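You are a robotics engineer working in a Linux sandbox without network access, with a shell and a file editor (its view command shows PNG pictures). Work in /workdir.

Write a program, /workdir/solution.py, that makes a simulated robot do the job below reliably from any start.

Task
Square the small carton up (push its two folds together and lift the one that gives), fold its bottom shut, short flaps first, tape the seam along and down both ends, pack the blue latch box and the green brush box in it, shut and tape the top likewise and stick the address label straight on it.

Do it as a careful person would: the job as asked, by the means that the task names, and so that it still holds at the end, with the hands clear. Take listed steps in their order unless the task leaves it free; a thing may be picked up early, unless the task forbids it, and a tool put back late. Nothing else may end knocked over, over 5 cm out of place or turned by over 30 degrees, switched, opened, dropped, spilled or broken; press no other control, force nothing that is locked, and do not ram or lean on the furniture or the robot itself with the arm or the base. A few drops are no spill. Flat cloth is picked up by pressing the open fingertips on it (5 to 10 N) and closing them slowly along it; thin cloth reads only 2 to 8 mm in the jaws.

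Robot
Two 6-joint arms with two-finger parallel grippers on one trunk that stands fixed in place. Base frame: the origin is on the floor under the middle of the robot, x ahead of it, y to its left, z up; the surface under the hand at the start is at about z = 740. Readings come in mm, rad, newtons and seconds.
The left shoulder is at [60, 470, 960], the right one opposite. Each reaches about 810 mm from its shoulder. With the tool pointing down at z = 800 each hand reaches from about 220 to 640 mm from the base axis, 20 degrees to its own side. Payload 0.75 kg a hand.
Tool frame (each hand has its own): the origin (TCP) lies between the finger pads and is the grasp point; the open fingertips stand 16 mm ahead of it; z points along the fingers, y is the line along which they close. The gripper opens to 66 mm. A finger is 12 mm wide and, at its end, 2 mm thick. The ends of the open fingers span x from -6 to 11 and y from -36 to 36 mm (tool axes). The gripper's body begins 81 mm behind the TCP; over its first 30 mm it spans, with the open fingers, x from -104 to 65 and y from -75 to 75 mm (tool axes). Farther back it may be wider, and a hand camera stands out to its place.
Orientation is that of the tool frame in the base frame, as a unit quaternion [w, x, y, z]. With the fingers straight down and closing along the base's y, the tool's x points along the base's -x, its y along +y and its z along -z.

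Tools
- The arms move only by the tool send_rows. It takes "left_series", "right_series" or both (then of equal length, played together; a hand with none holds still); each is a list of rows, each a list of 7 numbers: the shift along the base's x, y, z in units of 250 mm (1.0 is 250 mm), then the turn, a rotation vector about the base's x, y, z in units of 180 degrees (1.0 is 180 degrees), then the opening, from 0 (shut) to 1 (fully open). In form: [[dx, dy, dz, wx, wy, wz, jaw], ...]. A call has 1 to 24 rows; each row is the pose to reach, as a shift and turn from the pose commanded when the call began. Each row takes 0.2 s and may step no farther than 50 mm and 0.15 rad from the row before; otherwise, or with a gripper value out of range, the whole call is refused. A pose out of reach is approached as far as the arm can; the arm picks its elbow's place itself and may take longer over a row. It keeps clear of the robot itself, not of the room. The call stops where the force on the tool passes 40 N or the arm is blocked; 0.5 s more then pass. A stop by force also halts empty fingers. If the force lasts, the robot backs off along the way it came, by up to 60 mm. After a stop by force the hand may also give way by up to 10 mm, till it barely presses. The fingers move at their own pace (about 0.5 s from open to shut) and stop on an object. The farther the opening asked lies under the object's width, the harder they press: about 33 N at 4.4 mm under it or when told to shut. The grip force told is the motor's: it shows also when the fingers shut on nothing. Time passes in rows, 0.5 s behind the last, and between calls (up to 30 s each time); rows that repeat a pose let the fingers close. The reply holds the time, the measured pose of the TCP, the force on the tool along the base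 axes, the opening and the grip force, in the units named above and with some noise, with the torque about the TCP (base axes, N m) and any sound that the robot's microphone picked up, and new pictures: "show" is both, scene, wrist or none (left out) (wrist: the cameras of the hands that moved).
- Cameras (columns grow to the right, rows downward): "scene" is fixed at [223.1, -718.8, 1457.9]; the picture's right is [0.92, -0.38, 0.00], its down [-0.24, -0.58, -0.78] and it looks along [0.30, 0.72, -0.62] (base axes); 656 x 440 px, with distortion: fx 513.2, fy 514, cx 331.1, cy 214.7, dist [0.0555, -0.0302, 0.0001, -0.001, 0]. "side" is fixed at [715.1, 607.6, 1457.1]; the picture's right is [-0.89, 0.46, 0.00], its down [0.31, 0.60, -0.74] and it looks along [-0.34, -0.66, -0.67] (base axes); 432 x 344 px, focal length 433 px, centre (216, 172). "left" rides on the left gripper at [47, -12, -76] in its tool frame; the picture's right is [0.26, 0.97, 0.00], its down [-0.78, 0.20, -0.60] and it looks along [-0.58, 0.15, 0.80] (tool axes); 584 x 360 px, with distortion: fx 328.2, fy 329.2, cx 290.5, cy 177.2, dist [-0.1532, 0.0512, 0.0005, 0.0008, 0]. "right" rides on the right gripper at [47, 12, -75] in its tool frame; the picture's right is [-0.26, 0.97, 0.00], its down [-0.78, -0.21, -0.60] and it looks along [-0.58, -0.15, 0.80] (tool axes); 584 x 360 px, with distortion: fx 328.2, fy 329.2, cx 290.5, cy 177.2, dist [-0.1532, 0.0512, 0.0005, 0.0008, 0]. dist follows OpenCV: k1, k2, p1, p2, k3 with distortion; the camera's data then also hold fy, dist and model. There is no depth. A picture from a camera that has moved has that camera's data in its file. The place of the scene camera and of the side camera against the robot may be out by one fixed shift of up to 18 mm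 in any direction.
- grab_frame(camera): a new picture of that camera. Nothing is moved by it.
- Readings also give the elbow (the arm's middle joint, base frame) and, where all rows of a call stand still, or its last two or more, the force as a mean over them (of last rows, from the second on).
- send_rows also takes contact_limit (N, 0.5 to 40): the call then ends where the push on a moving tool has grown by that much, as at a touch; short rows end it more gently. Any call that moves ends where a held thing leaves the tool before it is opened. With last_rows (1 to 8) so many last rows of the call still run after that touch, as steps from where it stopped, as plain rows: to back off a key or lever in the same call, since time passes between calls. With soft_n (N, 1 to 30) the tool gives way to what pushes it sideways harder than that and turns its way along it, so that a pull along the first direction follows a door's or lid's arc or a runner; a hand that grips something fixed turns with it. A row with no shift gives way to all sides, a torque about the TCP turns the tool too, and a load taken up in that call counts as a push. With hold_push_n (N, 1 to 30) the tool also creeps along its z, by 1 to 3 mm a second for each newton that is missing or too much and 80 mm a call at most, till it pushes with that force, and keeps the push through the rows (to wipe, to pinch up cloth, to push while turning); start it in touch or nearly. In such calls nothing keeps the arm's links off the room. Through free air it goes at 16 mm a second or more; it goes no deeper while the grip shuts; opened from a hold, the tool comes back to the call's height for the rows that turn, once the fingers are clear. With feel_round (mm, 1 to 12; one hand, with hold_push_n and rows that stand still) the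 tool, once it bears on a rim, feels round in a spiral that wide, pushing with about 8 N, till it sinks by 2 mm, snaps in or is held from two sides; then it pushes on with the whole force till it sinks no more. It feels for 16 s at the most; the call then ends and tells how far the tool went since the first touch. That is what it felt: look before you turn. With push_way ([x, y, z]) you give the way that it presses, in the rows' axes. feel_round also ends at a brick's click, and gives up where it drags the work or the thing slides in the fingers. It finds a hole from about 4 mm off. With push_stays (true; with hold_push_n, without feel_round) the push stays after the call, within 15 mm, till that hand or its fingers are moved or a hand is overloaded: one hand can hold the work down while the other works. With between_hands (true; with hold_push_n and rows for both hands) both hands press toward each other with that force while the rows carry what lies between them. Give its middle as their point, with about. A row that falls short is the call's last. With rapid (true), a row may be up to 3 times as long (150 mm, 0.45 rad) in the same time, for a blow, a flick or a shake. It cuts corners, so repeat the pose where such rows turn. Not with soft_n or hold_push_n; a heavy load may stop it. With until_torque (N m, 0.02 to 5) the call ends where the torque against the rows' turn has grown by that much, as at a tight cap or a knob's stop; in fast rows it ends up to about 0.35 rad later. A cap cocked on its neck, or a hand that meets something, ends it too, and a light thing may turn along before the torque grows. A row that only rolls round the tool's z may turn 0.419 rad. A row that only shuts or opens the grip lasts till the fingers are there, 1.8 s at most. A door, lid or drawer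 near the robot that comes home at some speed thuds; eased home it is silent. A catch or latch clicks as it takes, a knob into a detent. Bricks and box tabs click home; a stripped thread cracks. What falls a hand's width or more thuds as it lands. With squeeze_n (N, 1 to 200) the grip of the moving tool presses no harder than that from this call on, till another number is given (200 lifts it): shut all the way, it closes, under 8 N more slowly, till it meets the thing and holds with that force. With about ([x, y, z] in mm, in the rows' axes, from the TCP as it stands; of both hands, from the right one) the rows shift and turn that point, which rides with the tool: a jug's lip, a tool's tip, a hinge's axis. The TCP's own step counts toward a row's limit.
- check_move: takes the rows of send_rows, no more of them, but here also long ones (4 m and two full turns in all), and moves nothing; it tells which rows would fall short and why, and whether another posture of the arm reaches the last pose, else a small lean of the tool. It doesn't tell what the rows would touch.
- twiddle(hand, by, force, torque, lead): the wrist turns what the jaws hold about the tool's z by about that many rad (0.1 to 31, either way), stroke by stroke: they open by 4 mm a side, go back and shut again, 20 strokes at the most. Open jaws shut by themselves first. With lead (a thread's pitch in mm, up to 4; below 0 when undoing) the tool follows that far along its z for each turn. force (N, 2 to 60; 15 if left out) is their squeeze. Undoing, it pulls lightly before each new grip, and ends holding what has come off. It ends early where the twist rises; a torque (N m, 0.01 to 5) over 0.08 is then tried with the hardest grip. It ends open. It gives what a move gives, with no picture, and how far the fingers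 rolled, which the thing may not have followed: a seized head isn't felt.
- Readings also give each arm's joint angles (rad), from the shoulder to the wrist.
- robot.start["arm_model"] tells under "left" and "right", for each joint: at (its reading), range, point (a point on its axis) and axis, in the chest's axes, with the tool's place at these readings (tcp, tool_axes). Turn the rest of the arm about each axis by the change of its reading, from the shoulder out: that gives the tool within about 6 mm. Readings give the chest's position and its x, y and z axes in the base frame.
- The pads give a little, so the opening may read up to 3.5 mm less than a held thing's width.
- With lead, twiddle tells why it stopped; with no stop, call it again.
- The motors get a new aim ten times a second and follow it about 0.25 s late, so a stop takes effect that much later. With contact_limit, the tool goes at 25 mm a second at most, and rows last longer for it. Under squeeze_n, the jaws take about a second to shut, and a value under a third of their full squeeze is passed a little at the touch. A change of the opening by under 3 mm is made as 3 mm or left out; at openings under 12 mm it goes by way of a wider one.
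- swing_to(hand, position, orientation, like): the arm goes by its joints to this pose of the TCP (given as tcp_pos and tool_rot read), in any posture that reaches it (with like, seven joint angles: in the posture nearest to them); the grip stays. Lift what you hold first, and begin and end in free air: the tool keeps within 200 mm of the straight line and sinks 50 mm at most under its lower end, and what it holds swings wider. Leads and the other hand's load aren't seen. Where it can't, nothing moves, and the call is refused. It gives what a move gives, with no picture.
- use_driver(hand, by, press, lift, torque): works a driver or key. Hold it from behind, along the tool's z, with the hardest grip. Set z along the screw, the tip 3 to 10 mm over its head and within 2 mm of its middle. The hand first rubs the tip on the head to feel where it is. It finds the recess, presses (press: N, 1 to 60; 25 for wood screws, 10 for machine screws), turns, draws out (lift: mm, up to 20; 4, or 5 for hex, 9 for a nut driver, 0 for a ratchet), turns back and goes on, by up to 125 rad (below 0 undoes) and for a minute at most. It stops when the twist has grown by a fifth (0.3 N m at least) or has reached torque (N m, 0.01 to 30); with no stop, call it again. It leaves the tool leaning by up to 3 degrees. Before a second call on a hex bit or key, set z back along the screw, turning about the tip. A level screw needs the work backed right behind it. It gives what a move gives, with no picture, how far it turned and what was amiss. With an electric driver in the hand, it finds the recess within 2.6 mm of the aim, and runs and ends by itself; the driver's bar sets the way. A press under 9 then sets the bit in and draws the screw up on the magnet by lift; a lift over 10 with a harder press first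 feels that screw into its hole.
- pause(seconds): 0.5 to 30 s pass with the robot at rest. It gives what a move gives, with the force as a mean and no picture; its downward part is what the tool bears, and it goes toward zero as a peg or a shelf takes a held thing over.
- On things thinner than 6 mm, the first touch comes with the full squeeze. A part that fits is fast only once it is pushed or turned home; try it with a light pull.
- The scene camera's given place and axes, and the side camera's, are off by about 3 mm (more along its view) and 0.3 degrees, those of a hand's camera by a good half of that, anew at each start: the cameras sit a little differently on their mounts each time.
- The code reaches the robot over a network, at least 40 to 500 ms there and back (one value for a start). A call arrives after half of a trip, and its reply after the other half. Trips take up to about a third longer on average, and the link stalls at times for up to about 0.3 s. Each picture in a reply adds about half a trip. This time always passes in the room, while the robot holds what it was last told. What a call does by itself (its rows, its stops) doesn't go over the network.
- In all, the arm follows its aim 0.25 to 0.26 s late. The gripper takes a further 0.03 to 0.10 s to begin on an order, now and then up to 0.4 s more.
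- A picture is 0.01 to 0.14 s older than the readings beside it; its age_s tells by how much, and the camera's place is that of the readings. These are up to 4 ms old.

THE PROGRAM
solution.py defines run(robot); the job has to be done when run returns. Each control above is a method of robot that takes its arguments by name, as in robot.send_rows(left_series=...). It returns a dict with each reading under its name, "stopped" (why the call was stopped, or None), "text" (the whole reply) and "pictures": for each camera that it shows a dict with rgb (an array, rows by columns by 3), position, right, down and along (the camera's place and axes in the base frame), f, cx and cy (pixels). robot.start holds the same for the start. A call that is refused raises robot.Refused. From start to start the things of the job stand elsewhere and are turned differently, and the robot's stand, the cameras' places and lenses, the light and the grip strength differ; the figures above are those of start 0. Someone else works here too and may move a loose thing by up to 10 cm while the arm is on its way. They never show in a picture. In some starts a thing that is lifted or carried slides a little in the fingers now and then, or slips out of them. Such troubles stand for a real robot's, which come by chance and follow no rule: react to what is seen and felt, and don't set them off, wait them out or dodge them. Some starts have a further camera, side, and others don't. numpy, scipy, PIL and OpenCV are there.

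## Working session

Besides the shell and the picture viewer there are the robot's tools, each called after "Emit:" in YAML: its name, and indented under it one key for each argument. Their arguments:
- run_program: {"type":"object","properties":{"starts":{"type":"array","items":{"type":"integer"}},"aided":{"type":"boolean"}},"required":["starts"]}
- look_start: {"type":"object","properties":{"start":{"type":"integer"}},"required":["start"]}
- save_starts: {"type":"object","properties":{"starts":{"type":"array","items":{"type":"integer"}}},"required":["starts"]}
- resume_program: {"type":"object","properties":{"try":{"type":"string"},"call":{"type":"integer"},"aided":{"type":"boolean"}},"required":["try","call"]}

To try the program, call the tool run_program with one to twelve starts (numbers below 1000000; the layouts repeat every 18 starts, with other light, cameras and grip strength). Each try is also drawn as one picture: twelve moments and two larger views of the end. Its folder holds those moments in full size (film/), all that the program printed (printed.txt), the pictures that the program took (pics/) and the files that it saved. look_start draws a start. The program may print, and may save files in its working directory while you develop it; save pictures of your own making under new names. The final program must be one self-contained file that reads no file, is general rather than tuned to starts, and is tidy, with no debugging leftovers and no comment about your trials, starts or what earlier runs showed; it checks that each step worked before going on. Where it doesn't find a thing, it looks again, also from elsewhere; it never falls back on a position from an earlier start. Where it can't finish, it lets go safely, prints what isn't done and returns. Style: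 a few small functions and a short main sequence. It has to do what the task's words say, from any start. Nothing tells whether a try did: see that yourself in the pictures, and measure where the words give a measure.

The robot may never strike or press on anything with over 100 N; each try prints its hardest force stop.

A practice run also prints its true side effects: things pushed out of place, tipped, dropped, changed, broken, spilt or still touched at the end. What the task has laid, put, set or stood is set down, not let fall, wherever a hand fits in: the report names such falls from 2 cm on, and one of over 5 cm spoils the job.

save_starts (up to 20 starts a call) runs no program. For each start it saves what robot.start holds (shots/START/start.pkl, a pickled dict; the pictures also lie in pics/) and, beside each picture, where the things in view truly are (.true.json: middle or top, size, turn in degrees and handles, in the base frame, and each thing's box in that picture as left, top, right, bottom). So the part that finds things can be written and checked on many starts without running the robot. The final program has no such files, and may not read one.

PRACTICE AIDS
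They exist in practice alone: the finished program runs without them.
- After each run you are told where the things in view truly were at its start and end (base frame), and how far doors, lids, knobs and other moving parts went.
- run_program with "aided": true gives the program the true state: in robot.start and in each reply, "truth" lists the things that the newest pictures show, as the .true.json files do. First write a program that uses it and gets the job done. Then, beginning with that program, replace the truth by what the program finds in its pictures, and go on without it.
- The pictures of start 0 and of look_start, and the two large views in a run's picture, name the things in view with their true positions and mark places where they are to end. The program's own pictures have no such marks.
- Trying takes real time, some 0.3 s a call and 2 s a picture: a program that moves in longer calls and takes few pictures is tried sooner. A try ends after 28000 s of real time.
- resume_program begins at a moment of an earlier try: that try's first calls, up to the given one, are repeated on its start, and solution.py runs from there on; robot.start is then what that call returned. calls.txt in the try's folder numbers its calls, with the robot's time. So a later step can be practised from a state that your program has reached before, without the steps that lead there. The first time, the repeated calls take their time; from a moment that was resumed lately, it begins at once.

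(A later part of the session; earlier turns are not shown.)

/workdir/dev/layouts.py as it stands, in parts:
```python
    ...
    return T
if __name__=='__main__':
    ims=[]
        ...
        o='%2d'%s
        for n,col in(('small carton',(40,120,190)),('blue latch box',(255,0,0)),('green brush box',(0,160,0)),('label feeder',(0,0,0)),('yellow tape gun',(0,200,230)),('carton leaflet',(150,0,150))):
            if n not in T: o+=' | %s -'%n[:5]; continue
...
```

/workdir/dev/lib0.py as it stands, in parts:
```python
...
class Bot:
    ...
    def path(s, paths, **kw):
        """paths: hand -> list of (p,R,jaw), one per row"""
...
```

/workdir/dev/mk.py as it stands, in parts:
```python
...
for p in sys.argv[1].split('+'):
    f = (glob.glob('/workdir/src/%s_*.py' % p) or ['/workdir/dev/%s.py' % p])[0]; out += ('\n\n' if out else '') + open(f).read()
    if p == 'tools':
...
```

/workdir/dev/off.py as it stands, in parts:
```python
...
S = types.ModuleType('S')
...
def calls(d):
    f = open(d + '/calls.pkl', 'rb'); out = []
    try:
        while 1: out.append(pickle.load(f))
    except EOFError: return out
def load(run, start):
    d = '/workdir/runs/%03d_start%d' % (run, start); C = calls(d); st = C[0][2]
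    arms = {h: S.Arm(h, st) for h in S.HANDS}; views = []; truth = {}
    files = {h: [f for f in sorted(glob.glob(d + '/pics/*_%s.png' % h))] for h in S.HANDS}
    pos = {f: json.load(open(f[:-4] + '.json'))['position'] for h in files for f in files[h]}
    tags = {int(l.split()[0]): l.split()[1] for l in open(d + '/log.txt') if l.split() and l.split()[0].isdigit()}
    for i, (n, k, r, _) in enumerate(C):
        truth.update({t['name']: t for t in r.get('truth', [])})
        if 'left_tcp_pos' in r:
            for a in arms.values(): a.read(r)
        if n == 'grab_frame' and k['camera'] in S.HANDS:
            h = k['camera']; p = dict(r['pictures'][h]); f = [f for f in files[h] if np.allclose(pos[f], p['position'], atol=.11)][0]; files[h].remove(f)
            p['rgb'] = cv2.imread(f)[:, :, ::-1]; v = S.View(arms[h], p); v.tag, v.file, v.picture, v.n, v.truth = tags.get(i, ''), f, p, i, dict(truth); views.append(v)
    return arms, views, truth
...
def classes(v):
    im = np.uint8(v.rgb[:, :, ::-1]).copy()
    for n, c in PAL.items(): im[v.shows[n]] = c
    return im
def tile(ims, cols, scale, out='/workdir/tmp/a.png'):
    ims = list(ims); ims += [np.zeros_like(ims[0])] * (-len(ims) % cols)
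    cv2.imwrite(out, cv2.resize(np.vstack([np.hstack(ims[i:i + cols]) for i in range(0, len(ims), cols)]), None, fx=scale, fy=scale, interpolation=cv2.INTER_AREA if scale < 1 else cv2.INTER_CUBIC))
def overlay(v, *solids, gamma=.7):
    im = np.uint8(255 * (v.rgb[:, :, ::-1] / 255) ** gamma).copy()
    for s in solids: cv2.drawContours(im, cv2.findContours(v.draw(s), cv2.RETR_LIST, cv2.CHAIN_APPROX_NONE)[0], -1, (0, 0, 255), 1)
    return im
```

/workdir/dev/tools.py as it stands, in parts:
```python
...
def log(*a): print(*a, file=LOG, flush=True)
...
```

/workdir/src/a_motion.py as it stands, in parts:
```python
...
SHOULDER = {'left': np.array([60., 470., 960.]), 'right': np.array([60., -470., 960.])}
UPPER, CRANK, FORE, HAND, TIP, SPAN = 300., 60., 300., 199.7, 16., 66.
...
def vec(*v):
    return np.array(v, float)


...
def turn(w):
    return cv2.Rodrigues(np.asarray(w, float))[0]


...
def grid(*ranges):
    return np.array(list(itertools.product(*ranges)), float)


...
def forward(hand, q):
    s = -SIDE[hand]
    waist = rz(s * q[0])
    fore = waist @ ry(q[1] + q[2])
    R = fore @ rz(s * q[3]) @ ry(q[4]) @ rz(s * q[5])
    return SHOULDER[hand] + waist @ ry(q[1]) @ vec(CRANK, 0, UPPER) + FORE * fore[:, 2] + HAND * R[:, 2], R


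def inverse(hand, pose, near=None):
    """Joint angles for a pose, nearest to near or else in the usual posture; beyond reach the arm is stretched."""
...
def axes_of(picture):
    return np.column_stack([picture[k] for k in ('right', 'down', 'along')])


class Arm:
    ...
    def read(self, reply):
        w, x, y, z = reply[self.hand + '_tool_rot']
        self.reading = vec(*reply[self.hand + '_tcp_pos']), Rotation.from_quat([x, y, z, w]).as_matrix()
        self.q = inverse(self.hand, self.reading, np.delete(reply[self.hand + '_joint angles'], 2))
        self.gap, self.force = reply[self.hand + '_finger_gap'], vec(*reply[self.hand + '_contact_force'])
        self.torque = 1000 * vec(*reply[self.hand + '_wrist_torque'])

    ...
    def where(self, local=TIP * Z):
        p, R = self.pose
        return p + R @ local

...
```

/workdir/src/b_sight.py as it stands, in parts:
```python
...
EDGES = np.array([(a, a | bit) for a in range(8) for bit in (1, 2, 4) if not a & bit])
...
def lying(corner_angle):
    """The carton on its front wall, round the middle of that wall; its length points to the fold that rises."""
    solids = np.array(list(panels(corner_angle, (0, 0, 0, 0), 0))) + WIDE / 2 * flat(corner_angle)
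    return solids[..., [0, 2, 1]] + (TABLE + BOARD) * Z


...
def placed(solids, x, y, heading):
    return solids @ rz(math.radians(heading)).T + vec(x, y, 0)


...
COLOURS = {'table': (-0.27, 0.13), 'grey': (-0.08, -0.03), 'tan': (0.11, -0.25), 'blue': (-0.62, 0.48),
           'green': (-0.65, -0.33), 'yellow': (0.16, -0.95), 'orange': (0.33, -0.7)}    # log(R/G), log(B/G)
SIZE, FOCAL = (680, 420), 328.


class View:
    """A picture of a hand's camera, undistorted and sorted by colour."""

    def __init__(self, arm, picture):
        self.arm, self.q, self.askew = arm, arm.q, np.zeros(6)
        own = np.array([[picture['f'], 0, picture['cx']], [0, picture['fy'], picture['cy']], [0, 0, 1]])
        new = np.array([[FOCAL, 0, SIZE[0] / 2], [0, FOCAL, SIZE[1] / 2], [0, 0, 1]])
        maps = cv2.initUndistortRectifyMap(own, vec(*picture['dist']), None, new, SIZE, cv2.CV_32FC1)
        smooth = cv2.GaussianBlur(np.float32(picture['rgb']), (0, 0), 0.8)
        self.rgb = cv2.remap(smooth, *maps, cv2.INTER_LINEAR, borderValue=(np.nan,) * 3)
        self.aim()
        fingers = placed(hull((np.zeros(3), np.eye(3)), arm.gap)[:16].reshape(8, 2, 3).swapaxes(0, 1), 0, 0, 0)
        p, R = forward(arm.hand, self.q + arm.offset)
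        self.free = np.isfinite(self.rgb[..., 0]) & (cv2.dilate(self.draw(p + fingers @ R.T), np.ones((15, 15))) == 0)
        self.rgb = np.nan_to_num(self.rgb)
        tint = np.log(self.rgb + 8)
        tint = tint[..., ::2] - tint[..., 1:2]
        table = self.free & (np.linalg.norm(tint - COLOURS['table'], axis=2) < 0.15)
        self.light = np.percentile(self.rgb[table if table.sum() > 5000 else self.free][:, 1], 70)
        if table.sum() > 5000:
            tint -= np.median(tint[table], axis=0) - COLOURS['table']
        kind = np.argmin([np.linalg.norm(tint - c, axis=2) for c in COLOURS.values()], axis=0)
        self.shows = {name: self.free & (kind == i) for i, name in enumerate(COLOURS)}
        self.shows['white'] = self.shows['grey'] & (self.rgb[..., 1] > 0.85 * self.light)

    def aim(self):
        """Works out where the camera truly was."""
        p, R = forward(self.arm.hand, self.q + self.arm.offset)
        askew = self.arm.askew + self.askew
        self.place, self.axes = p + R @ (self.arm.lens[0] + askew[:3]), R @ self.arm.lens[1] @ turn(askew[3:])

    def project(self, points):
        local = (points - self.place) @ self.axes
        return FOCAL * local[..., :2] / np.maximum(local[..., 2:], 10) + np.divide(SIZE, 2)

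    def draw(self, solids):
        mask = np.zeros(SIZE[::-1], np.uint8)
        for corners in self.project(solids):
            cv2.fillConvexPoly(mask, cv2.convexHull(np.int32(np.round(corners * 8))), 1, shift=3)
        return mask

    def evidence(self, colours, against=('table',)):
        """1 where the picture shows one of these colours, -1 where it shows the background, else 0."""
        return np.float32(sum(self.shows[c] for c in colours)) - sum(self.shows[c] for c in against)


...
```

View /workdir/tmp/a.png

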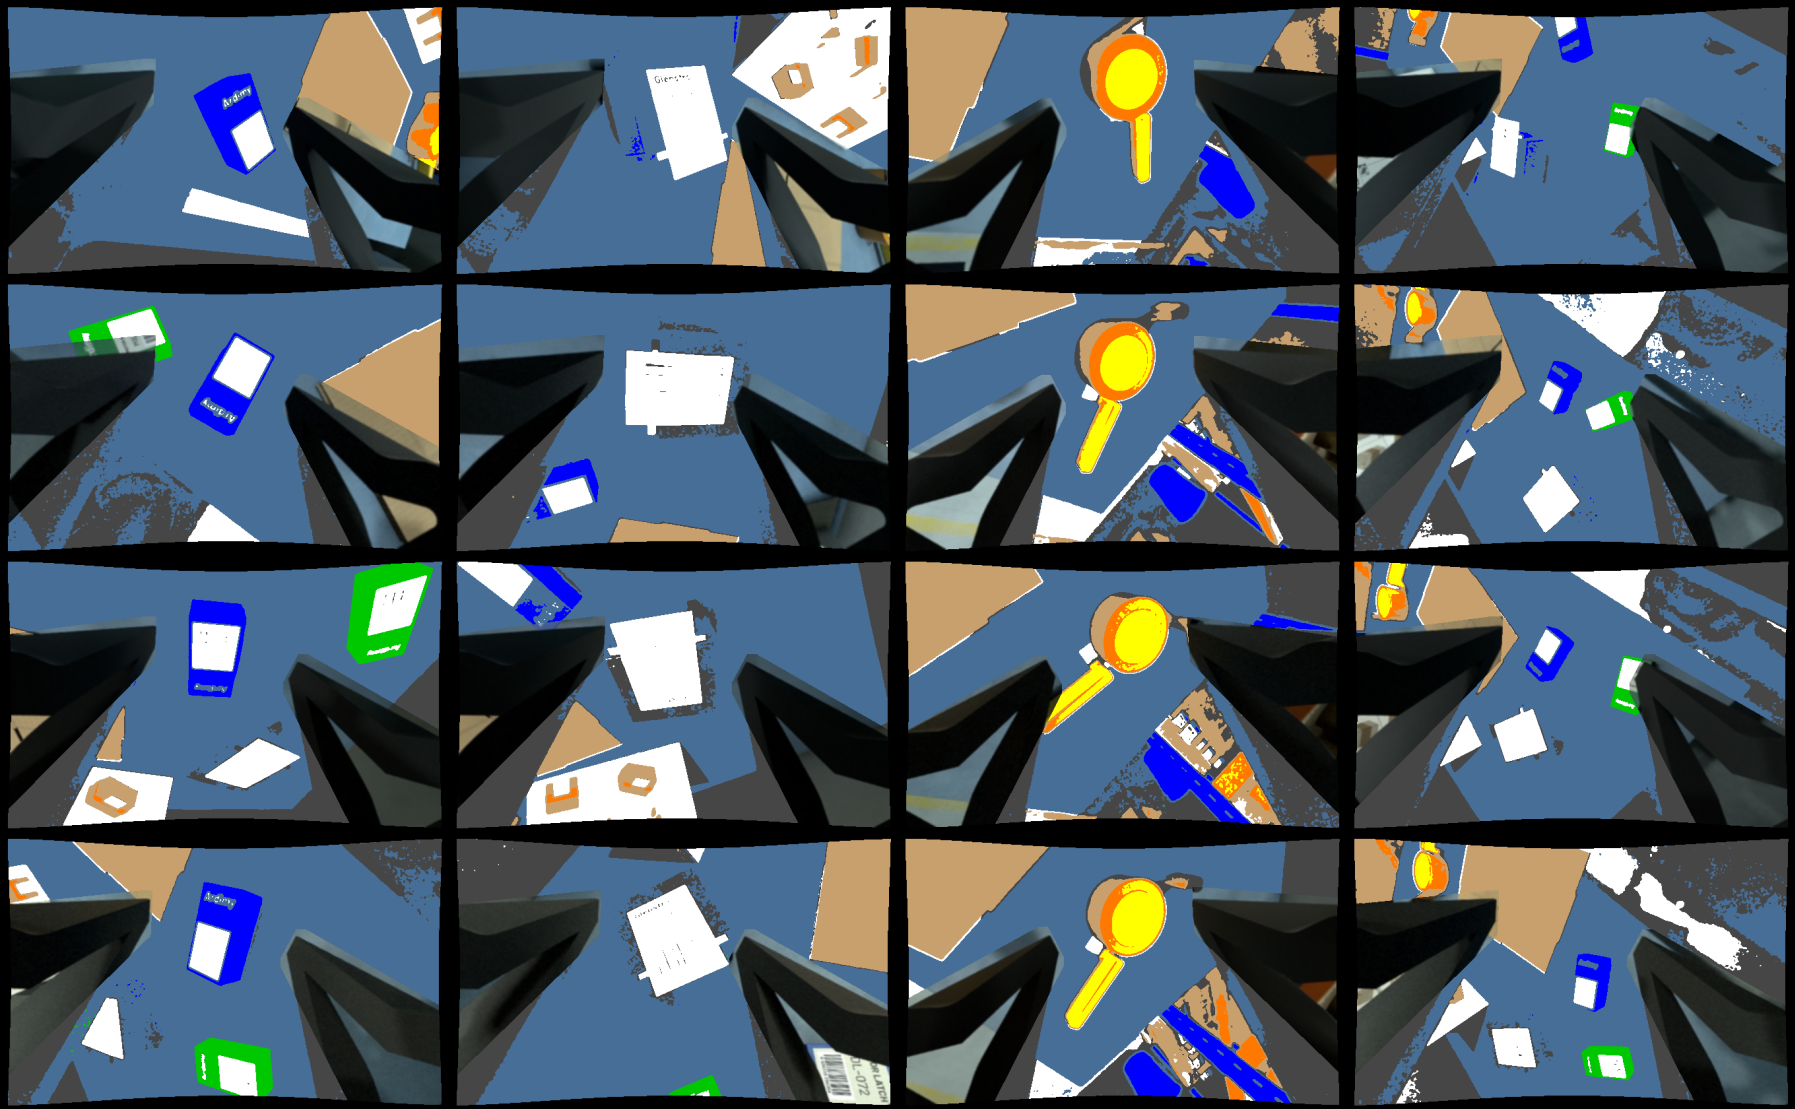

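```bash
cd /workdir && python - <<'E'
s=open('src/b_sight.py').read()
a=s.index('class View:'); 
s=s[:a]+'''class View:
    """A picture of a hand's camera, undistorted and sorted by colour."""

    def __init__(self, arm, picture):
        R = axes_of(picture) @ arm.lens[1].T
        self.arm, self.askew = arm, np.zeros(6)
        self.q = inverse(arm.hand, (picture['position'] - R @ arm.lens[0], R), arm.q)
        self.aim()
        own = np.array([[picture['f'], 0, picture['cx']], [0, picture['fy'], picture['cy']], [0, 0, 1]])
        new = np.array([[FOCAL, 0, SIZE[0] / 2], [0, FOCAL, SIZE[1] / 2], [0, 0, 1]])
        maps = cv2.initUndistortRectifyMap(own, vec(*picture['dist']), None, new, SIZE, cv2.CV_32FC1)
        smooth = cv2.GaussianBlur(np.float32(picture['rgb']) + 8, (0, 0), 0.8)
        rgb = cv2.remap(smooth, *maps, cv2.INTER_LINEAR, borderValue=(np.nan,) * 3)
        p, R = forward(arm.hand, self.q + arm.offset)
        fingers = self.draw([p + (FINGER + arm.gap / 2 * Y) * (1, side, 1) @ R.T for side in (1, -1)])
        self.free = np.isfinite(rgb[..., 0]) & (cv2.dilate(fingers, np.ones((11, 11))) == 0)
        self.rgb = np.nan_to_num(rgb, nan=8)
        tint = np.log(self.rgb[..., ::2] / self.rgb[..., 1:2])
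        table = self.free & (np.linalg.norm(tint - COLOURS['table'], axis=2) < 0.15) & (self.rgb[..., 1] > 55)
        self.bright = self.rgb[..., 1] / np.percentile(self.rgb[table if table.sum() > 5000 else self.free][:, 1], 70)
        if table.sum() > 5000:
            tint -= np.median(tint[table], axis=0) - COLOURS['table']
        kind = np.argmin([np.linalg.norm(tint - c, axis=2) for c in COLOURS.values()], axis=0)
        self.shows = {name: self.free & (kind == i) for i, name in enumerate(COLOURS)}
        self.shows['white'] = self.shows['grey'] & (self.bright > 0.85)

    def aim(self):
        """Works out where the camera truly was."""
        p, R = forward(self.arm.hand, self.q + self.arm.offset)
        askew = self.arm.askew + self.askew
        self.place, self.axes = p + R @ (self.arm.lens[0] + askew[:3]), R @ self.arm.lens[1] @ turn(askew[3:])

    def project(self, points):
        local = (points - self.place) @ self.axes
        return FOCAL * local[..., :2] / np.maximum(local[..., 2:], 10) + np.divide(SIZE, 2)

    def draw(self, solids):
        mask = np.zeros(SIZE[::-1], np.uint8)
        for corners in self.project(np.array(solids)):
            cv2.fillConvexPoly(mask, cv2.convexHull(np.int32(np.round(corners * 8))), 1, shift=3)
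        return mask

    def evidence(self, colours):
        """1 where the picture shows one of these colours, -1 where it shows the table, else 0."""
        return np.float32(sum(self.shows[c] for c in colours)) - self.shows['table']

    def edges(self, solids, evidence, reach):
        """Points of the solids' outline (as corners and weights), its normals and where the picture shows it."""
        corners = solids.reshape(-1, 3)
        ends = (8 * np.arange(len(solids))[:, None, None] + EDGES).reshape(-1, 2)
        counts = (np.linalg.norm(corners[ends[:, 0]] - corners[ends[:, 1]], axis=1) / 7).astype(int)
        share = np.concatenate([(np.arange(n) + 0.5) / n for n in counts if n])[:, None]
        ends = np.repeat(ends, counts, axis=0)
        a, b = corners[ends[:, 0]], corners[ends[:, 1]]
        pixels = self.project(a + share * (b - a))
        normals = (self.project(a + (share + 0.01) * (b - a)) - pixels)[:, ::-1] * (1, -1)
        normals /= np.linalg.norm(normals, axis=1, keepdims=True) + 1e-9
        mask = self.draw(solids)
        normals *= (sample(mask, pixels - 1.8 * normals) - sample(mask, pixels + 1.8 * normals))[:, None]
        on = np.flatnonzero(normals.any(axis=1))
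        run = np.arange(-reach - 5, reach + 5.1, 0.5)
        total = np.cumsum(sample(evidence, pixels[on, None] + run[:, None] * normals[on, None], 1), axis=1)
        step = (2 * total[:, 10:-10] - total[:, :-20] - total[:, 20:]) / 10
        best = (step - 0.2 * np.abs(run[10:-10]) / reach).argmax(axis=1) if len(on) else on
        found = step[np.arange(len(on)), best] > 1.4
        on, out = on[found], run[10 + best[found], None] + 0.25
        return ends[on], share[on], normals[on], pixels[on] + out * normals[on]

    def misfit(self, solids, edges):
        ends, share, normals, seen = edges
        a, b = solids.reshape(-1, 3)[ends.T]
        return ((self.project(a + share * (b - a)) - seen) * normals).sum(axis=1)


def sample(image, pixels, order=0):
    return map_coordinates(image, [pixels[..., 1], pixels[..., 0]], order=order, output=np.float32)


def fit(views, colours, shape, guess, spread, reaches=(25, 12, 6)):
    """The numbers, near the guess, with which shape lies on the edges in the pictures."""
    evidence, x = [view.evidence(colours) for view in views], np.zeros(len(guess))
    for reach in reaches:
        solids = shape(guess + x * spread)
        edges = [view.edges(solids, e, reach) for view, e in zip(views, evidence)]

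        def residuals(x):
            solids = shape(guess + x * spread)
            r = np.concatenate([view.misfit(solids, e) for view, e in zip(views, edges)]) / (reach / 4)
            return np.r_[np.sign(r) * np.sqrt(np.log1p(r * r)) * 0.7, x]

        x = least_squares(residuals, x, max_nfev=8).x
    shape(guess + x * spread)
    return guess + x * spread


def hunt(views, colours, solids, xs, ys, headings):
    """The place on a grid at which most of the solids' points fall on their colours, and that share."""
    inner = (solids[:, None] * 0.6 + solids[:, :, None] * 0.3 + solids.mean(axis=1)[:, None, None] * 0.1).reshape(-1, 3)
    inner = inner[np.random.default_rng(0).permutation(len(inner))[:120]]
    places, evidence = grid(xs, ys, [0]), [view.evidence(colours) for view in views]
    scores = np.array([sum(sample(e, view.project(places[:, None] + placed(inner, 0, 0, h))).mean(axis=1)
                           for view, e in zip(views, evidence)) for h in headings])
    h, i = np.unravel_index(scores.argmax(), scores.shape)
    return vec(*places[i, :2], headings[h]), scores.max()
'''
s=s.replace("SIZE, FOCAL = (680, 420), 328.\n","SIZE, FOCAL = (680, 420), 328.\nFINGER = np.vstack([grid((-6, 11), (0, 2), [TIP]), grid((-36, 30), (0, 30), [-72])])\n")
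open('src/b_sight.py','w').write(s)
E
cat > dev/t_cal.py <<'E'
import sys; sys.path.insert(0,'/workdir/dev')
from off import *
from layouts import layout
FLAT=S.lying(2)
def calib(arms,V,x0,mount=True,own=0,reaches=(50,30,15,8,5),fixed=False):
    A=list(arms.values())
    per=np.r_[np.radians([1,1,1,2.5,2.5,2.5]),np.r_[[1.2]*3,np.radians([.17]*3)]*(1 if mount else 1e-3)]
    spread=np.r_[[.3,.3,.3] if fixed else [40,40,10],per,per,np.tile(np.radians([own]*3),len(V) if own else 0)]
    guess=np.r_[x0,np.zeros(len(spread)-3)]
    if own or fixed: guess[3:27]=np.r_[A[0].offset,A[0].askew,A[1].offset,A[1].askew]
    def shape(x):
        for a,p in zip(A,x[3:27].reshape(2,2,6)): a.offset,a.askew=p
        for i,v in enumerate(V):
            v.askew=np.r_[0,0,0,x[27+3*i:30+3*i]] if own else np.zeros(6); v.aim()
        return S.placed(FLAT,*x[:3])
    x=S.fit(V,['tan'],shape,guess,spread,reaches); so=shape(x)
    r=[v.misfit(so,v.edges(so,v.evidence(['tan']),8)) for v in V]
    return x,r,so
if __name__=='__main__':
  out={}
  for s in map(int,sys.argv[1].split(',')):
    arms,V,T=load(44,s); t=T['small carton']; t0=time.time()
    x0,sc=S.hunt([v for v in V[:2]],['tan'],FLAT,np.arange(240,620,15),np.arange(-350,100,15),np.arange(-130,-45,7)); t1=time.time()
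    x,r,so=calib(arms,V,x0); tr=np.r_[t['centre'][:2],t['yaw']]
    print(s,'hunt',x0-tr,round(sc,2),'fit',x[:3]-tr,'L',np.degrees(arms['left'].offset),'R',np.degrees(arms['right'].offset),'%.0f %.0f s'%(t1-t0,time.time()-t1))
    print('    ',' '.join('%d:%.1f'%(len(e),np.sqrt((e**2).mean())) for e in r if len(e)))
    if len(sys.argv)>2: tile([overlay(v,so) for v in V],6,.45)
E
python dev/t_cal.py 0,1,2,3,5,7 > tmp/o1 & python dev/t_cal.py 9,10,13,14,17,4 v; wait; cat tmp/o1
```

```text
9 hunt [ -20. -101.   38.] 1.11 fit [-0.5  3.1  0.6] L [-0.4 -0.1  0.3  0.3  0.7 -2.9] R [ 1.4  0.4 -0.2 -1.8 -1.6 -1.4] 0 9 s
     139:0.3 198:0.6 41:0.6 227:0.5 70:0.9 95:0.6 122:0.7 94:0.7 42:1.0 93:0.6 70:1.1 20:1.1 19:1.1 140:0.7 121:0.6 141:0.5 113:0.7 96:1.0 117:0.5 118:0.5 117:0.5
10 hunt [42.  4. -7.] 1.12 fit [-8.1 -0.2 -0.4] L [ 0.7  0.1 -0.4 -2.   2.5  3. ] R [ 0.9  0.5 -0.3 -2.8  2.2 -2.2] 1 6 s
     194:0.4 156:0.4 84:0.7 154:0.7 97:0.7 156:0.7 149:0.6 178:0.7 74:0.8 143:0.5 1:1.2 43:0.5 91:0.7 95:0.4 201:0.5 72:0.5 234:0.4 131:0.7 95:0.5 52:0.6
13 hunt [20.  5. -5.] 0.82 fit [-5.8 -5.1 -0.6] L [ 2.   0.2  0.2 -3.2 -1.5  1.2] R [ 0.2 -0.1  0.8 -1.9  0.5 -1. ] 0 6 s
     22:0.9 280:0.5 77:0.7 200:0.6 173:0.6 49:0.8 63:0.9 166:1.0 157:0.5 134:0.6 199:0.4 94:0.6 10:1.2 67:0.8 90:0.6 168:0.9 203:0.6 202:0.6 116:0.6 127:1.0 204:0.3 22:1.9
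14 hunt [-17.  -8.   3.] 1.02 fit [ 0.1 -0.1  0.4] L [-0.9 -0.2  0.2  2.8 -0.5 -0.4] R [-0.5 -0.4  0.9  1.8 -1.4  1.5] 0 7 s
     98:0.6 187:0.4 49:0.5 95:0.5 105:0.6 78:0.4 156:0.5 114:0.6 95:0.6 100:0.5 154:0.9 67:0.7 80:0.8 110:0.8 38:0.3 187:0.4 37:0.6 161:0.4 45:0.7 161:0.4 177:0.6 56:0.5
17 hunt [ 5. 15. -4.] 0.94 fit [1.  1.  0.4] L [-0.2  0.5 -0.5  0.3 -0.1  2.5] R [ 0.9  0.3  0.  -1.8 -0.7 -0.9] 0 8 s
     68:0.5 181:0.6 21:0.5 121:0.7 108:0.5 66:0.4 64:0.5 146:0.6 29:1.0 90:0.5 50:0.4 61:0.6 36:0.3 66:0.5 52:2.0 89:0.6 201:0.4 106:0.6 45:0.5 156:0.4 61:0.6
4 hunt [-13.   5.  -1.] 1.12 fit [2.4 2.8 0.8] L [-0.7 -0.1 -0.   1.   1.2  0.8] R [ 1.6  0.6 -0.5 -2.7 -1.2 -2.2] 1 8 s
     185:0.5 172:0.4 7:1.2 137:0.6 170:0.5 135:0.5 211:0.7 117:0.5 139:0.4 116:0.5 94:0.6 100:0.4 45:0.8 113:0.8 87:0.5 189:0.4 185:0.3 39:1.0 121:0.5 234:0.3 27:0.6
0 hunt [-32.  -6.   6.] 0.42 fit [-0.5  4.1  0.9] L [ 0.   0.1  0.3 -1.9  0.5  1.4] R [ 0.3  0.1 -0.4  1.6 -0.7  1.5] 0 9 s
     161:0.4 39:0.7 174:0.5 36:0.7 104:0.4 130:0.6 93:0.5 72:0.4 120:0.4 90:0.6 44:0.6 25:0.7 6:0.4 159:0.6 175:0.5 106:0.4 133:0.4 101:0.4 133:0.5 41:0.4
1 hunt [-18.   4.  -4.] 0.84 fit [-1.8  2.7  1. ] L [-1.4 -0.2  0.1  2.7  2.3  0.3] R [ 0.7  0.1 -0.1  0.1 -1.   3.8] 0 6 s
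     8:0.8 172:0.4 79:1.0 190:0.5 140:0.4 139:0.5 26:0.9 99:0.5 77:0.8 50:0.8 89:0.4 41:0.4 45:0.6 12:0.4 160:0.5 128:0.8 198:0.3 78:0.3 133:0.6 187:0.7 140:0.7 29:0.2
2 hunt [13. -9. -5.] 0.85 fit [-6.3 -1.6  0.1] L [-0.9 -0.2  0.4  2.9  1.4  1.5] R [-0.9  0.3  0.1  2.2  1.3 -0.7] 0 6 s
     175:0.4 186:0.4 36:0.3 82:0.9 249:0.5 168:0.5 129:0.7 204:0.5 107:0.8 144:0.3 203:0.5 55:0.7 21:0.9 65:0.4 56:0.6 126:0.4 120:0.5 151:0.4 53:0.8 89:0.3 35:0.3
3 hunt [-2. -1.  5.] 0.89 fit [-1.5  3.5  0.6] L [ 0.7  0.3 -0.  -2.9  0.7 -0.1] R [-0.4 -0.2  0.5  2.5 -1.2  4.6] 0 8 s
     108:0.5 182:0.4 30:0.9 92:0.5 132:0.4 75:0.6 221:0.4 88:0.3 128:0.6 112:0.8 79:0.4 99:0.5 146:0.4 48:1.3 166:0.4 171:0.4 50:1.0 155:0.3 61:0.7
5 hunt [15. 16. -4.] 0.86 fit [-6.5 -0.5 -0.1] L [ 2.   0.6 -0.1 -4.9  0.3 -0.5] R [ 1.5 -0.3  0.9 -3.9 -0.4  0.9] 0 8 s
     9:1.0 266:0.4 45:0.7 186:0.5 122:0.7 38:0.9 81:0.7 118:0.6 120:0.6 136:0.5 185:0.5 74:0.6 36:0.6 137:0.4 126:0.6 160:0.4 118:0.7 127:0.7 110:0.5 201:0.5 14:1.4
7 hunt [-29. -17.   4.] 0.91 fit [ 1.9 -2.1 -0.6] L [ 0.3 -0.4  0.3 -0.  -1.3 -1.1] R [-0.5  0.1  0.4  1.5 -1.4  0.5] 0 9 s
     105:0.3 144:0.5 14:2.5 106:0.5 96:0.5 72:1.0 71:0.8 94:0.5 129:0.8 141:0.4 104:0.6 75:1.0 91:0.8 55:0.5 44:0.5 89:0.5 124:0.4 103:0.4 159:0.3 155:0.4 13:0.5
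```

View /workdir/tmp/a.png

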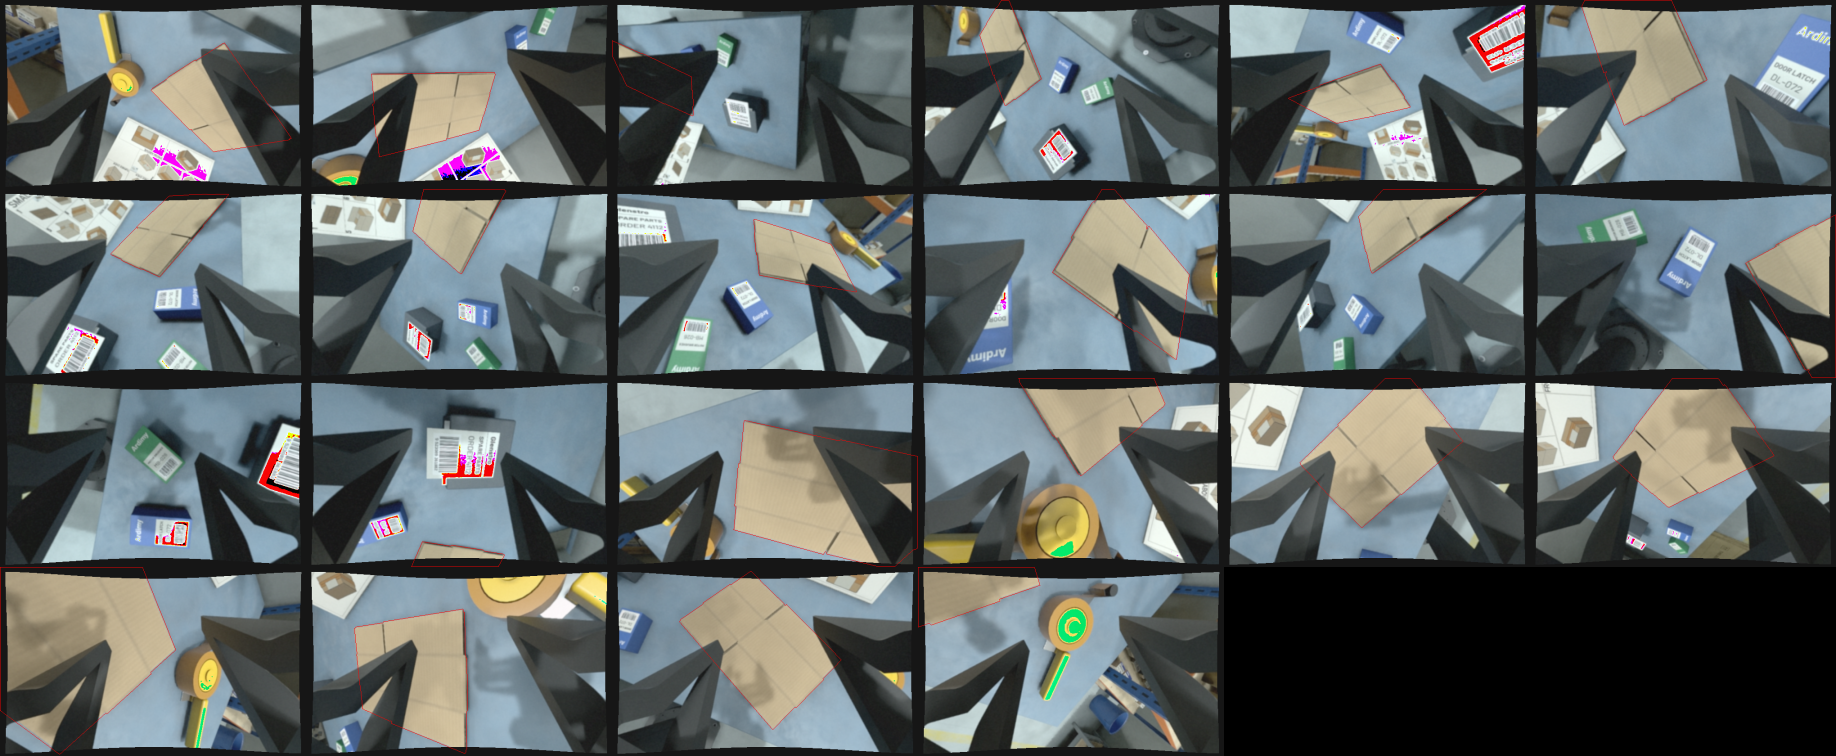

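```bash
cd /workdir && sed -i 's|im = np.uint8(255 \* (v.rgb\[:, :, ::-1\] / 255) \*\* gamma)|im = np.uint8(255 * (v.rgb[:, :, ::-1] / 264) ** gamma)|; s|im = np.uint8(v.rgb\[:, :, ::-1\]).copy()|im = np.uint8(v.rgb[:, :, ::-1] * .96).copy()|' dev/off.py && cat > dev/t_dump.py <<'E'
import sys; sys.path.insert(0,'/workdir/dev')
from t_cal import *
for s in map(int,sys.argv[1].split(',')):
    arms,V,T=load(44,s); t=T['small carton']; tr=np.r_[t['centre'][:2],t['yaw']]
    x,r,so=calib(arms,V,tr,reaches=(50,25,10,5)); D=[]
    C=calls('/workdir/runs/044_start%d'%s)
    for v in V:
        e=v.edges(so,v.evidence(['tan']),5); a,b=FLAT.reshape(-1,3)[e[0].T]
        prev=[np.delete(c[2][v.arm.hand+'_joint angles'],2) for c in C[:v.n] if 'left_tcp_pos' in c[2]]
        D.append(dict(h=v.arm.hand,q=v.q,lens=v.arm.lens,P=a+e[1]*(b-a),n=e[2],u=e[3],dq=prev[-1]-prev[-2],tag=v.tag))
    pickle.dump((tr,x,D),open('/workdir/tmp/edges%d.pkl'%s,'wb'))
E
python dev/t_dump.py 0,1,2,3,5,7 & python dev/t_dump.py 9,10,13,14,17,4; wait
cat > dev/t_study.py <<'E'
import sys; sys.path.insert(0,'/workdir/dev')
from off import *
from scipy.optimize import least_squares
np.set_printoptions(precision=2)
ST=(0,1,2,3,4,5,7,9,10,13,14,17); DATA={s:pickle.load(open('/workdir/tmp/edges%d.pkl'%s,'rb')) for s in ST}
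def feats(d):
    h,q=d['h'],d['q']; p,R=S.forward(h,q); m=lambda q,l:(lambda p,R:(p+R@l)[2])(*S.forward(h,q))
    tz=lambda l:np.array([(m(q+1e-5*e,l)-m(q,l))/1e-5 for e in np.eye(6)])
    return -tz(S.vec(-12,0,-110)), -tz(S.vec(0,0,-199.7))
for s in ST:
    for d in DATA[s][2]: d['g'],d['gw']=feats(d)
NAMES=['bias','dz','endw','lenw','g2','g3','g4','g5','g6','b1','b2','b3','b4','b5','b6','s4','s5','s6']
def resid(s,x,g):
    tr,_,D=DATA[s]; out=[]
    for d in D:
        if len(d['P'])<15: continue
        o=x[3:15] if d['h']=='left' else x[15:27]
        dq=o[:6]+np.radians(np.r_[0,g[4]*(d['g'][1]-400)/400,g[5]*(d['g'][2]-250)/300,g[6]*d['g'][3]/90,g[7]*d['g'][4]/90,g[8]*d['g'][5]/12]+g[9:15]*np.sign(d['dq'])+np.r_[0,0,0,g[15:18]*np.tanh(d['g'][3:]/[10,10,2])])
        p,R=S.forward(d['h'],d['q']+dq); c=p+R@(d['lens'][0]+o[6:9]); A=R@d['lens'][1]@S.turn(o[9:])
        P=d['P'].copy(); P[:,1]*=1+g[2]/127; P[:,0]=(P[:,0]-75)*(1+g[3]/185)+75; P[:,2]+=g[1]
        L=(S.placed(P,*x[:3])-c)@A; u=328*L[:,:2]/L[:,2:]+(340,210)
        out.append(((u-d['u'])*d['n']).sum(1)+g[0])
    return np.concatenate(out)
per=np.r_[np.radians([1,1,1,2.5,2.5,2.5]),[1.2]*3,np.radians([.17]*3)]
def lin(s,fixed,x,g):
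    sp=np.r_[[.3,.3,.3] if fixed else [40,40,10],per,per]; x0=np.r_[DATA[s][0],np.zeros(24)]
    r=resid(s,x,g); J=np.array([(resid(s,x+1e-3*sp*e,g)-r)/1e-3 for e in np.eye(27)]).T; G=np.array([(resid(s,x,g+1e-3*e)-r)/1e-3 for e in np.eye(len(g))]).T
    return r,J,G,(x-x0)/sp,sp
def solve(use,fixed,g0=None,w0=.35):
    g=np.zeros(len(NAMES)) if g0 is None else g0.copy(); X={s:DATA[s][1][:27].copy() for s in ST}; idx=[NAMES.index(u) for u in use]
    for it in range(4):
        n=27*len(ST)+len(idx); H=np.zeros((n,n)); b=np.zeros(n); rs=[]; SP={}
        for k,s in enumerate(ST):
            r,J,G,z,SP[s]=lin(s,fixed,X[s],g); w=w0**2/(1+(r/1.2)**2); A=np.c_[J,G[:,idx]]; I=np.r_[27*k+np.arange(27),27*len(ST)+np.arange(len(idx))].astype(int)
            H[np.ix_(I,I)]+=A.T@(w[:,None]*A); b[I]-=A.T@(w*r); H[I[:27],I[:27]]+=1; b[I[:27]]-=z; rs.append(r)
        H[27*len(ST):,27*len(ST):]+=np.eye(len(idx))*.5
        d=np.linalg.solve(H,b)
        for k,s in enumerate(ST): X[s]+=d[27*k:27*k+27]*SP[s]
        g[idx]+=d[27*len(ST):]
    r=np.concatenate(rs); E=np.array([X[s][:3]-DATA[s][0] for s in ST])
    print('fixed' if fixed else 'free','cost %.3f'%np.mean(np.log1p((r/1.2)**2)),'err mean',E.mean(0),'sd',E.std(0),{u:round(g[NAMES.index(u)],2) for u in use})
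    return g,X
if __name__=='__main__':
    solve([],False); solve([],True)
    for use in (NAMES[:4],NAMES[:9],NAMES):
        g,X=solve(use,True); solve([],False,g)
    for s in ST: print(s,np.degrees(X[s][3:9]),X[s][9:12],np.degrees(X[s][12:15]),'|',np.degrees(X[s][15:21]),X[s][21:24],np.degrees(X[s][24:27]))
E
time python dev/t_study.py
```

```text
free cost 0.138 err mean [-1.99  0.68  0.25] sd [3.56 2.58 0.53] {}
fixed cost 0.243 err mean [-0.26  0.1   0.16] sd [0.73 0.51 0.42] {}
fixed cost 0.231 err mean [-0.1   0.09  0.19] sd [0.77 0.58 0.42] {'bias': np.float64(0.1), 'dz': np.float64(-0.12), 'endw': np.float64(0.21), 'lenw': np.float64(0.5)}
free cost 0.129 err mean [-1.03  0.44  0.24] sd [3.55 2.63 0.54] {}
fixed cost 0.229 err mean [-0.06  0.09  0.21] sd [0.77 0.58 0.42] {'bias': np.float64(0.12), 'dz': np.float64(-0.32), 'endw': np.float64(0.2), 'lenw': np.float64(0.47), 'g2': np.float64(-0.05), 'g3': np.float64(0.13), 'g4': np.float64(-0.01), 'g5': np.float64(-0.04), 'g6': np.float64(-0.09)}
free cost 0.132 err mean [-0.8   0.43  0.25] sd [3.52 2.63 0.54] {}
fixed cost 0.226 err mean [-0.07  0.08  0.2 ] sd [0.75 0.58 0.42] {'bias': np.float64(0.13), 'dz': np.float64(-0.44), 'endw': np.float64(0.18), 'lenw': np.float64(0.45), 'g2': np.float64(-0.07), 'g3': np.float64(0.09), 'g4': np.float64(-0.11), 'g5': np.float64(-0.12), 'g6': np.float64(-0.12), 'b1': np.float64(0.01), 'b2': np.float64(-0.01), 'b3': np.float64(-0.01), 'b4': np.float64(-0.01), 'b5': np.float64(-0.0), 'b6': np.float64(-0.01), 's4': np.float64(0.04), 's5': np.float64(0.04), 's6': np.float64(0.01)}
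free cost 0.133 err mean [-0.79  0.37  0.24] sd [3.46 2.63 0.55] {}
0 [ 0.14  0.08  0.11 -1.89  0.47  1.26] [ 0.97 -0.67 -2.34] [ 0.11 -0.08 -0.06] | [ 0.    0.11 -0.03  1.53 -0.87  1.41] [ 1.16 -0.74 -2.37] [-0.22  0.12  0.12]
1 [-1.49 -0.09 -0.12  2.66  2.23  0.23] [-0.76  0.85  1.2 ] [-0.04 -0.01 -0.02] | [ 0.27  0.15 -0.09  0.11 -1.05  3.57] [ 0.94  0.55 -0.81] [-0.07 -0.11 -0.06]
2 [-1.21 -0.13  0.35  2.91  1.41  1.43] [-0.06 -0.41 -1.35] [0.04 0.04 0.03] | [-0.73 -0.01 -0.21  2.02  1.38 -0.42] [-2.71 -0.54  2.21] [0.1  0.19 0.14]
3 [ 0.66  0.46 -0.32 -2.88  0.63 -0.28] [-1.74  0.93  2.14] [0.06 0.13 0.09] | [-0.87 -0.13  0.43  2.48 -1.22  4.61] [ 0.62 -0.93 -1.02] [-0.12 -0.01  0.04]
4 [-0.53 -0.08 -0.02  1.05  1.12  0.83] [ 0.55  0.18 -0.32] [ 0.08 -0.02 -0.03] | [ 1.36  0.39 -0.19 -2.69 -1.14 -2.26] [ 0.84  0.35 -0.75] [-0.08 -0.03 -0.04]
5 [ 1.57  0.76 -0.44 -4.89  0.24 -0.73] [0.16 0.   1.05] [0.   0.1  0.08] | [ 1.21 -0.48  0.63 -3.92 -0.4   0.6 ] [-2.55 -0.43  3.18] [0.23 0.08 0.06]
7 [ 0.29 -0.59  0.77  0.14 -1.31 -0.74] [ 2.32 -0.91 -2.16] [-0.02  0.1   0.08] | [-0.22  0.03  0.43  1.51 -1.54  0.43] [-0.68 -0.46 -0.48] [-0.08  0.06  0.06]
9 [-0.36 -0.01  0.17  0.25  0.64 -2.95] [-0.38  0.67  0.91] [-0.05  0.09  0.07] | [ 1.01  0.42 -0.15 -1.68 -1.62 -1.48] [-0.48 -0.56 -3.73] [-0.16  0.06  0.05]
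10 [ 0.28  0.26 -0.57 -2.05  2.34  2.6 ] [ 0.48 -0.62  1.55] [-0.08  0.22  0.16] | [ 0.77 -0.05 -0.37 -2.85  2.09 -2.05] [-3.12  1.84  1.57] [0.09 0.28 0.14]
13 [ 1.42  0.42  0.04 -3.25 -1.52  1.15] [ 1.47  0.32 -0.96] [-0.09  0.   -0.02] | [ 0.26 -0.58  0.43 -1.89  0.54 -1.1 ] [-1.8   0.22  3.2 ] [ 0.04 -0.01 -0.03]
14 [-0.95 -0.12  0.19  2.85 -0.54 -0.45] [ 0.92 -0.41 -0.37] [-0.09  0.11  0.09] | [-0.55 -0.29  0.81  1.79 -1.41  1.53] [-0.18 -0.16  0.51] [-0.02 -0.11 -0.07]
17 [-0.13  0.51 -0.46  0.34 -0.15  2.5 ] [-0.25  2.04  0.35] [-0.06  0.07  0.  ] | [ 0.88  0.36 -0.03 -1.79 -0.65 -0.86] [-1.53  0.26 -1.62] [ 0.03 -0.11 -0.1 ]
real	1m2.987s
user	1m27.121s
sys	0m0.318s
```

```bash
cd /workdir && cat > dev/t_study2.py <<'E'
from t_study import *
def resid2(s,x,e):
    tr,_,D=DATA[s]; out=[]
    for d in D:
        if len(d['P'])<15: continue
        k=d['h']=='right'; o=x[3+12*k:15+12*k]; b=e[8+8*k:16+8*k]
        p,R=S.forward(d['h'],d['q']+o[:6]); c=p+R@(d['lens'][0]+o[6:9]); A=R@d['lens'][1]@S.turn(o[9:])
        Tl=S.turn([b[3],b[4],0]); sh=S.SHOULDER[d['h']]; c=sh+Tl@(c-sh)*(1+b[5])+b[:3]; A=Tl@A
        Tl=S.turn([e[1],e[2],0]); sh=S.vec(400,-150,740); c=sh+Tl@(c-sh); A=Tl@A
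        P=d['P'].copy(); P[:,1]*=1+(.2+e[3])/127; P[:,0]=(P[:,0]-75)*(1+(.5+e[4])/185)+75; P[:,2]+=e[0]
        L=(S.placed(P,*x[:3])-c)@A; u=328*(1+b[6])*L[:,:2]/L[:,2:]+(340,210)
        out.append(((u-d['u'])*d['n']).sum(1)+.1+b[7])
    return np.concatenate(out)
def run(name,se,fixed=False,show=False):
    cs=[];E=[];ES=[]
    for s in ST:
        sp=np.r_[[.3,.3,.3] if fixed else [40,40,10],per,per,se]; x0=np.r_[DATA[s][0],np.zeros(48)]; x=np.r_[DATA[s][1][:27],np.zeros(24)]; idx=np.flatnonzero(sp)
        f=lambda x:resid2(s,x[:27],x[27:])
        for it in range(4):
            r=f(x); J=np.array([(f(x+1e-3*sp*e)-r)/1e-3 for e in np.eye(51)[idx]]).T; w=.35**2/(1+(r/1.2)**2)
            x[idx]+=sp[idx]*np.linalg.solve(J.T@(w[:,None]*J)+np.eye(len(idx)),-J.T@(w*r)-(x-x0)[idx]/sp[idx])
        cs.append(np.mean(np.log1p((f(x)/1.2)**2))); E.append(x[:3]-x0[:3]); ES.append(x[27:][se>0]*np.where(se[se>0]<.1,1000,1))
        if show: print('   ',s,E[-1],ES[-1])
    print(name,'cost %.3f'%np.mean(cs),'err',np.mean(E,0),np.std(E,0),'extra mean',np.mean(ES,0),'sd',np.std(ES,0))
def sp(**k):
    se=np.zeros(24)
    for n,v in k.items():
        if n=='z': se[0]=v
        elif n=='tilt': se[1:3]=v
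        elif n=='size': se[3:5]=v
        else:
            for j in dict(bxy=(0,1),bz=(2,),btilt=(3,4),scale=(5,),f=(6,),bias=(7,))[n]: se[8+j]=se[16+j]=v
    return se
run('none',sp()); run('z',sp(z=5)); run('z tilt',sp(z=5,tilt=.01),show=True); run('size',sp(size=2)); run('bias',sp(bias=.5)); run('f',sp(f=.01)); run('base',sp(bxy=4,bz=4)); run('btilt',sp(bz=4,btilt=.01)); run('scale',sp(scale=.01))
run('fixed base',sp(bxy=6),True,True)
E
cd dev && time python t_study2.py
```

```text
none cost 0.128 err [-1.05  0.45  0.24] [3.56 2.63 0.54] extra mean [] sd []
z cost 0.127 err [-1.06  0.43  0.24] [3.54 2.64 0.53] extra mean [0.19] sd [0.74]
    0 [0.58 3.82 0.98] [0.9  1.64 2.76]
    1 [-1.17  2.67  0.96] [-0.53 -1.12 -1.52]
    2 [-5.25 -1.24  0.27] [-0.15 -2.4  -2.69]
    3 [-0.85  3.65  0.63] [-0.54 -2.14 -2.2 ]
    4 [3.5  2.34 0.72] [ 1.93 -1.39  3.13]
    5 [-5.67 -0.8  -0.08] [-0.87 -0.46 -0.65]
    7 [ 2.55 -2.23 -0.61] [ 0.88 -0.89  3.12]
    9 [2.6  3.02 0.36] [ 0.73 -1.15  2.57]
    10 [-7.49  0.05 -0.34] [ 1.92 -3.24  2.72]
    13 [-4.81 -4.69 -0.52] [-1.65 -2.81 -2.66]
    14 [ 1.05 -0.34  0.34] [ 0.08 -0.98 -2.16]
    17 [1.83 1.15 0.42] [ 0.54 -0.58  1.3 ]
z tilt cost 0.122 err [-1.09  0.62  0.26] [3.62 2.51 0.52] extra mean [ 0.27 -1.29  0.31] sd [1.04 1.23 2.38]
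size cost 0.126 err [-1.14  0.46  0.25] [3.45 2.63 0.53] extra mean [ 0.01 -0.04] sd [0.19 0.23]
bias cost 0.126 err [-1.07  0.6   0.25] [3.6  2.53 0.53] extra mean [-0.06  0.02] sd [0.15 0.08]
f cost 0.127 err [-1.06  0.48  0.24] [3.61 2.55 0.53] extra mean [-1.12  0.03] sd [4.1  1.83]
base cost 0.121 err [-1.17  0.15  0.23] [3.3  2.27 0.45] extra mean [ 0.27  0.17 -0.81 -0.26 -0.17  0.11] sd [0.97 0.68 1.13 0.98 0.69 1.02]
btilt cost 0.118 err [-1.16  0.42  0.26] [3.35 2.57 0.5 ] extra mean [-0.92 -0.79  1.06  0.18 -0.77  0.08] sd [1.01 2.36 3.53 0.57 1.66 2.83]
scale cost 0.125 err [-0.96  0.29  0.22] [3.62 2.87 0.55] extra mean [ 0.19 -0.29] sd [1.89 1.14]
    0 [0.   0.01 0.3 ] [ 4.73 -1.28 -6.21 -1.27]
    1 [-0.01 -0.01  0.25] [ 7.69  2.11 -3.59  1.83]
    2 [-0.03 -0.01  0.21] [5.5  3.39 5.21 1.02]
    3 [-0.01  0.01  0.26] [ 4.4  -1.14 -1.19 -1.62]
    4 [ 0.01 -0.01  0.14] [ 3.13  1.97 -5.51  2.59]
    5 [-0.02 -0.    0.05] [ 3.6  -0.66  5.42  1.77]
    7 [ 0.02 -0.   -0.2 ] [-7.09  0.47 -0.76  0.  ]
    9 [ 0.01 -0.    0.02] [ 2.01  0.49 -4.2  -0.14]
    10 [-0.03  0.01 -0.08] [ 4.32 -0.88  8.57 -2.41]
    13 [-0.02 -0.01 -0.06] [-1.27  0.63  7.81  2.4 ]
    14 [-0.   -0.01  0.14] [ 2.31  2.93 -1.78  0.52]
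    17 [ 0.01 -0.    0.08] [ 1.29  0.55 -3.97  1.15]
fixed base cost 0.126 err [-0.01 -0.    0.09] [0.02 0.01 0.15] extra mean [ 2.55  0.72 -0.02  0.49] sd [3.62 1.52 5.09 1.55]
real	0m48.150s
user	1m32.373s
sys	0m0.201s
```

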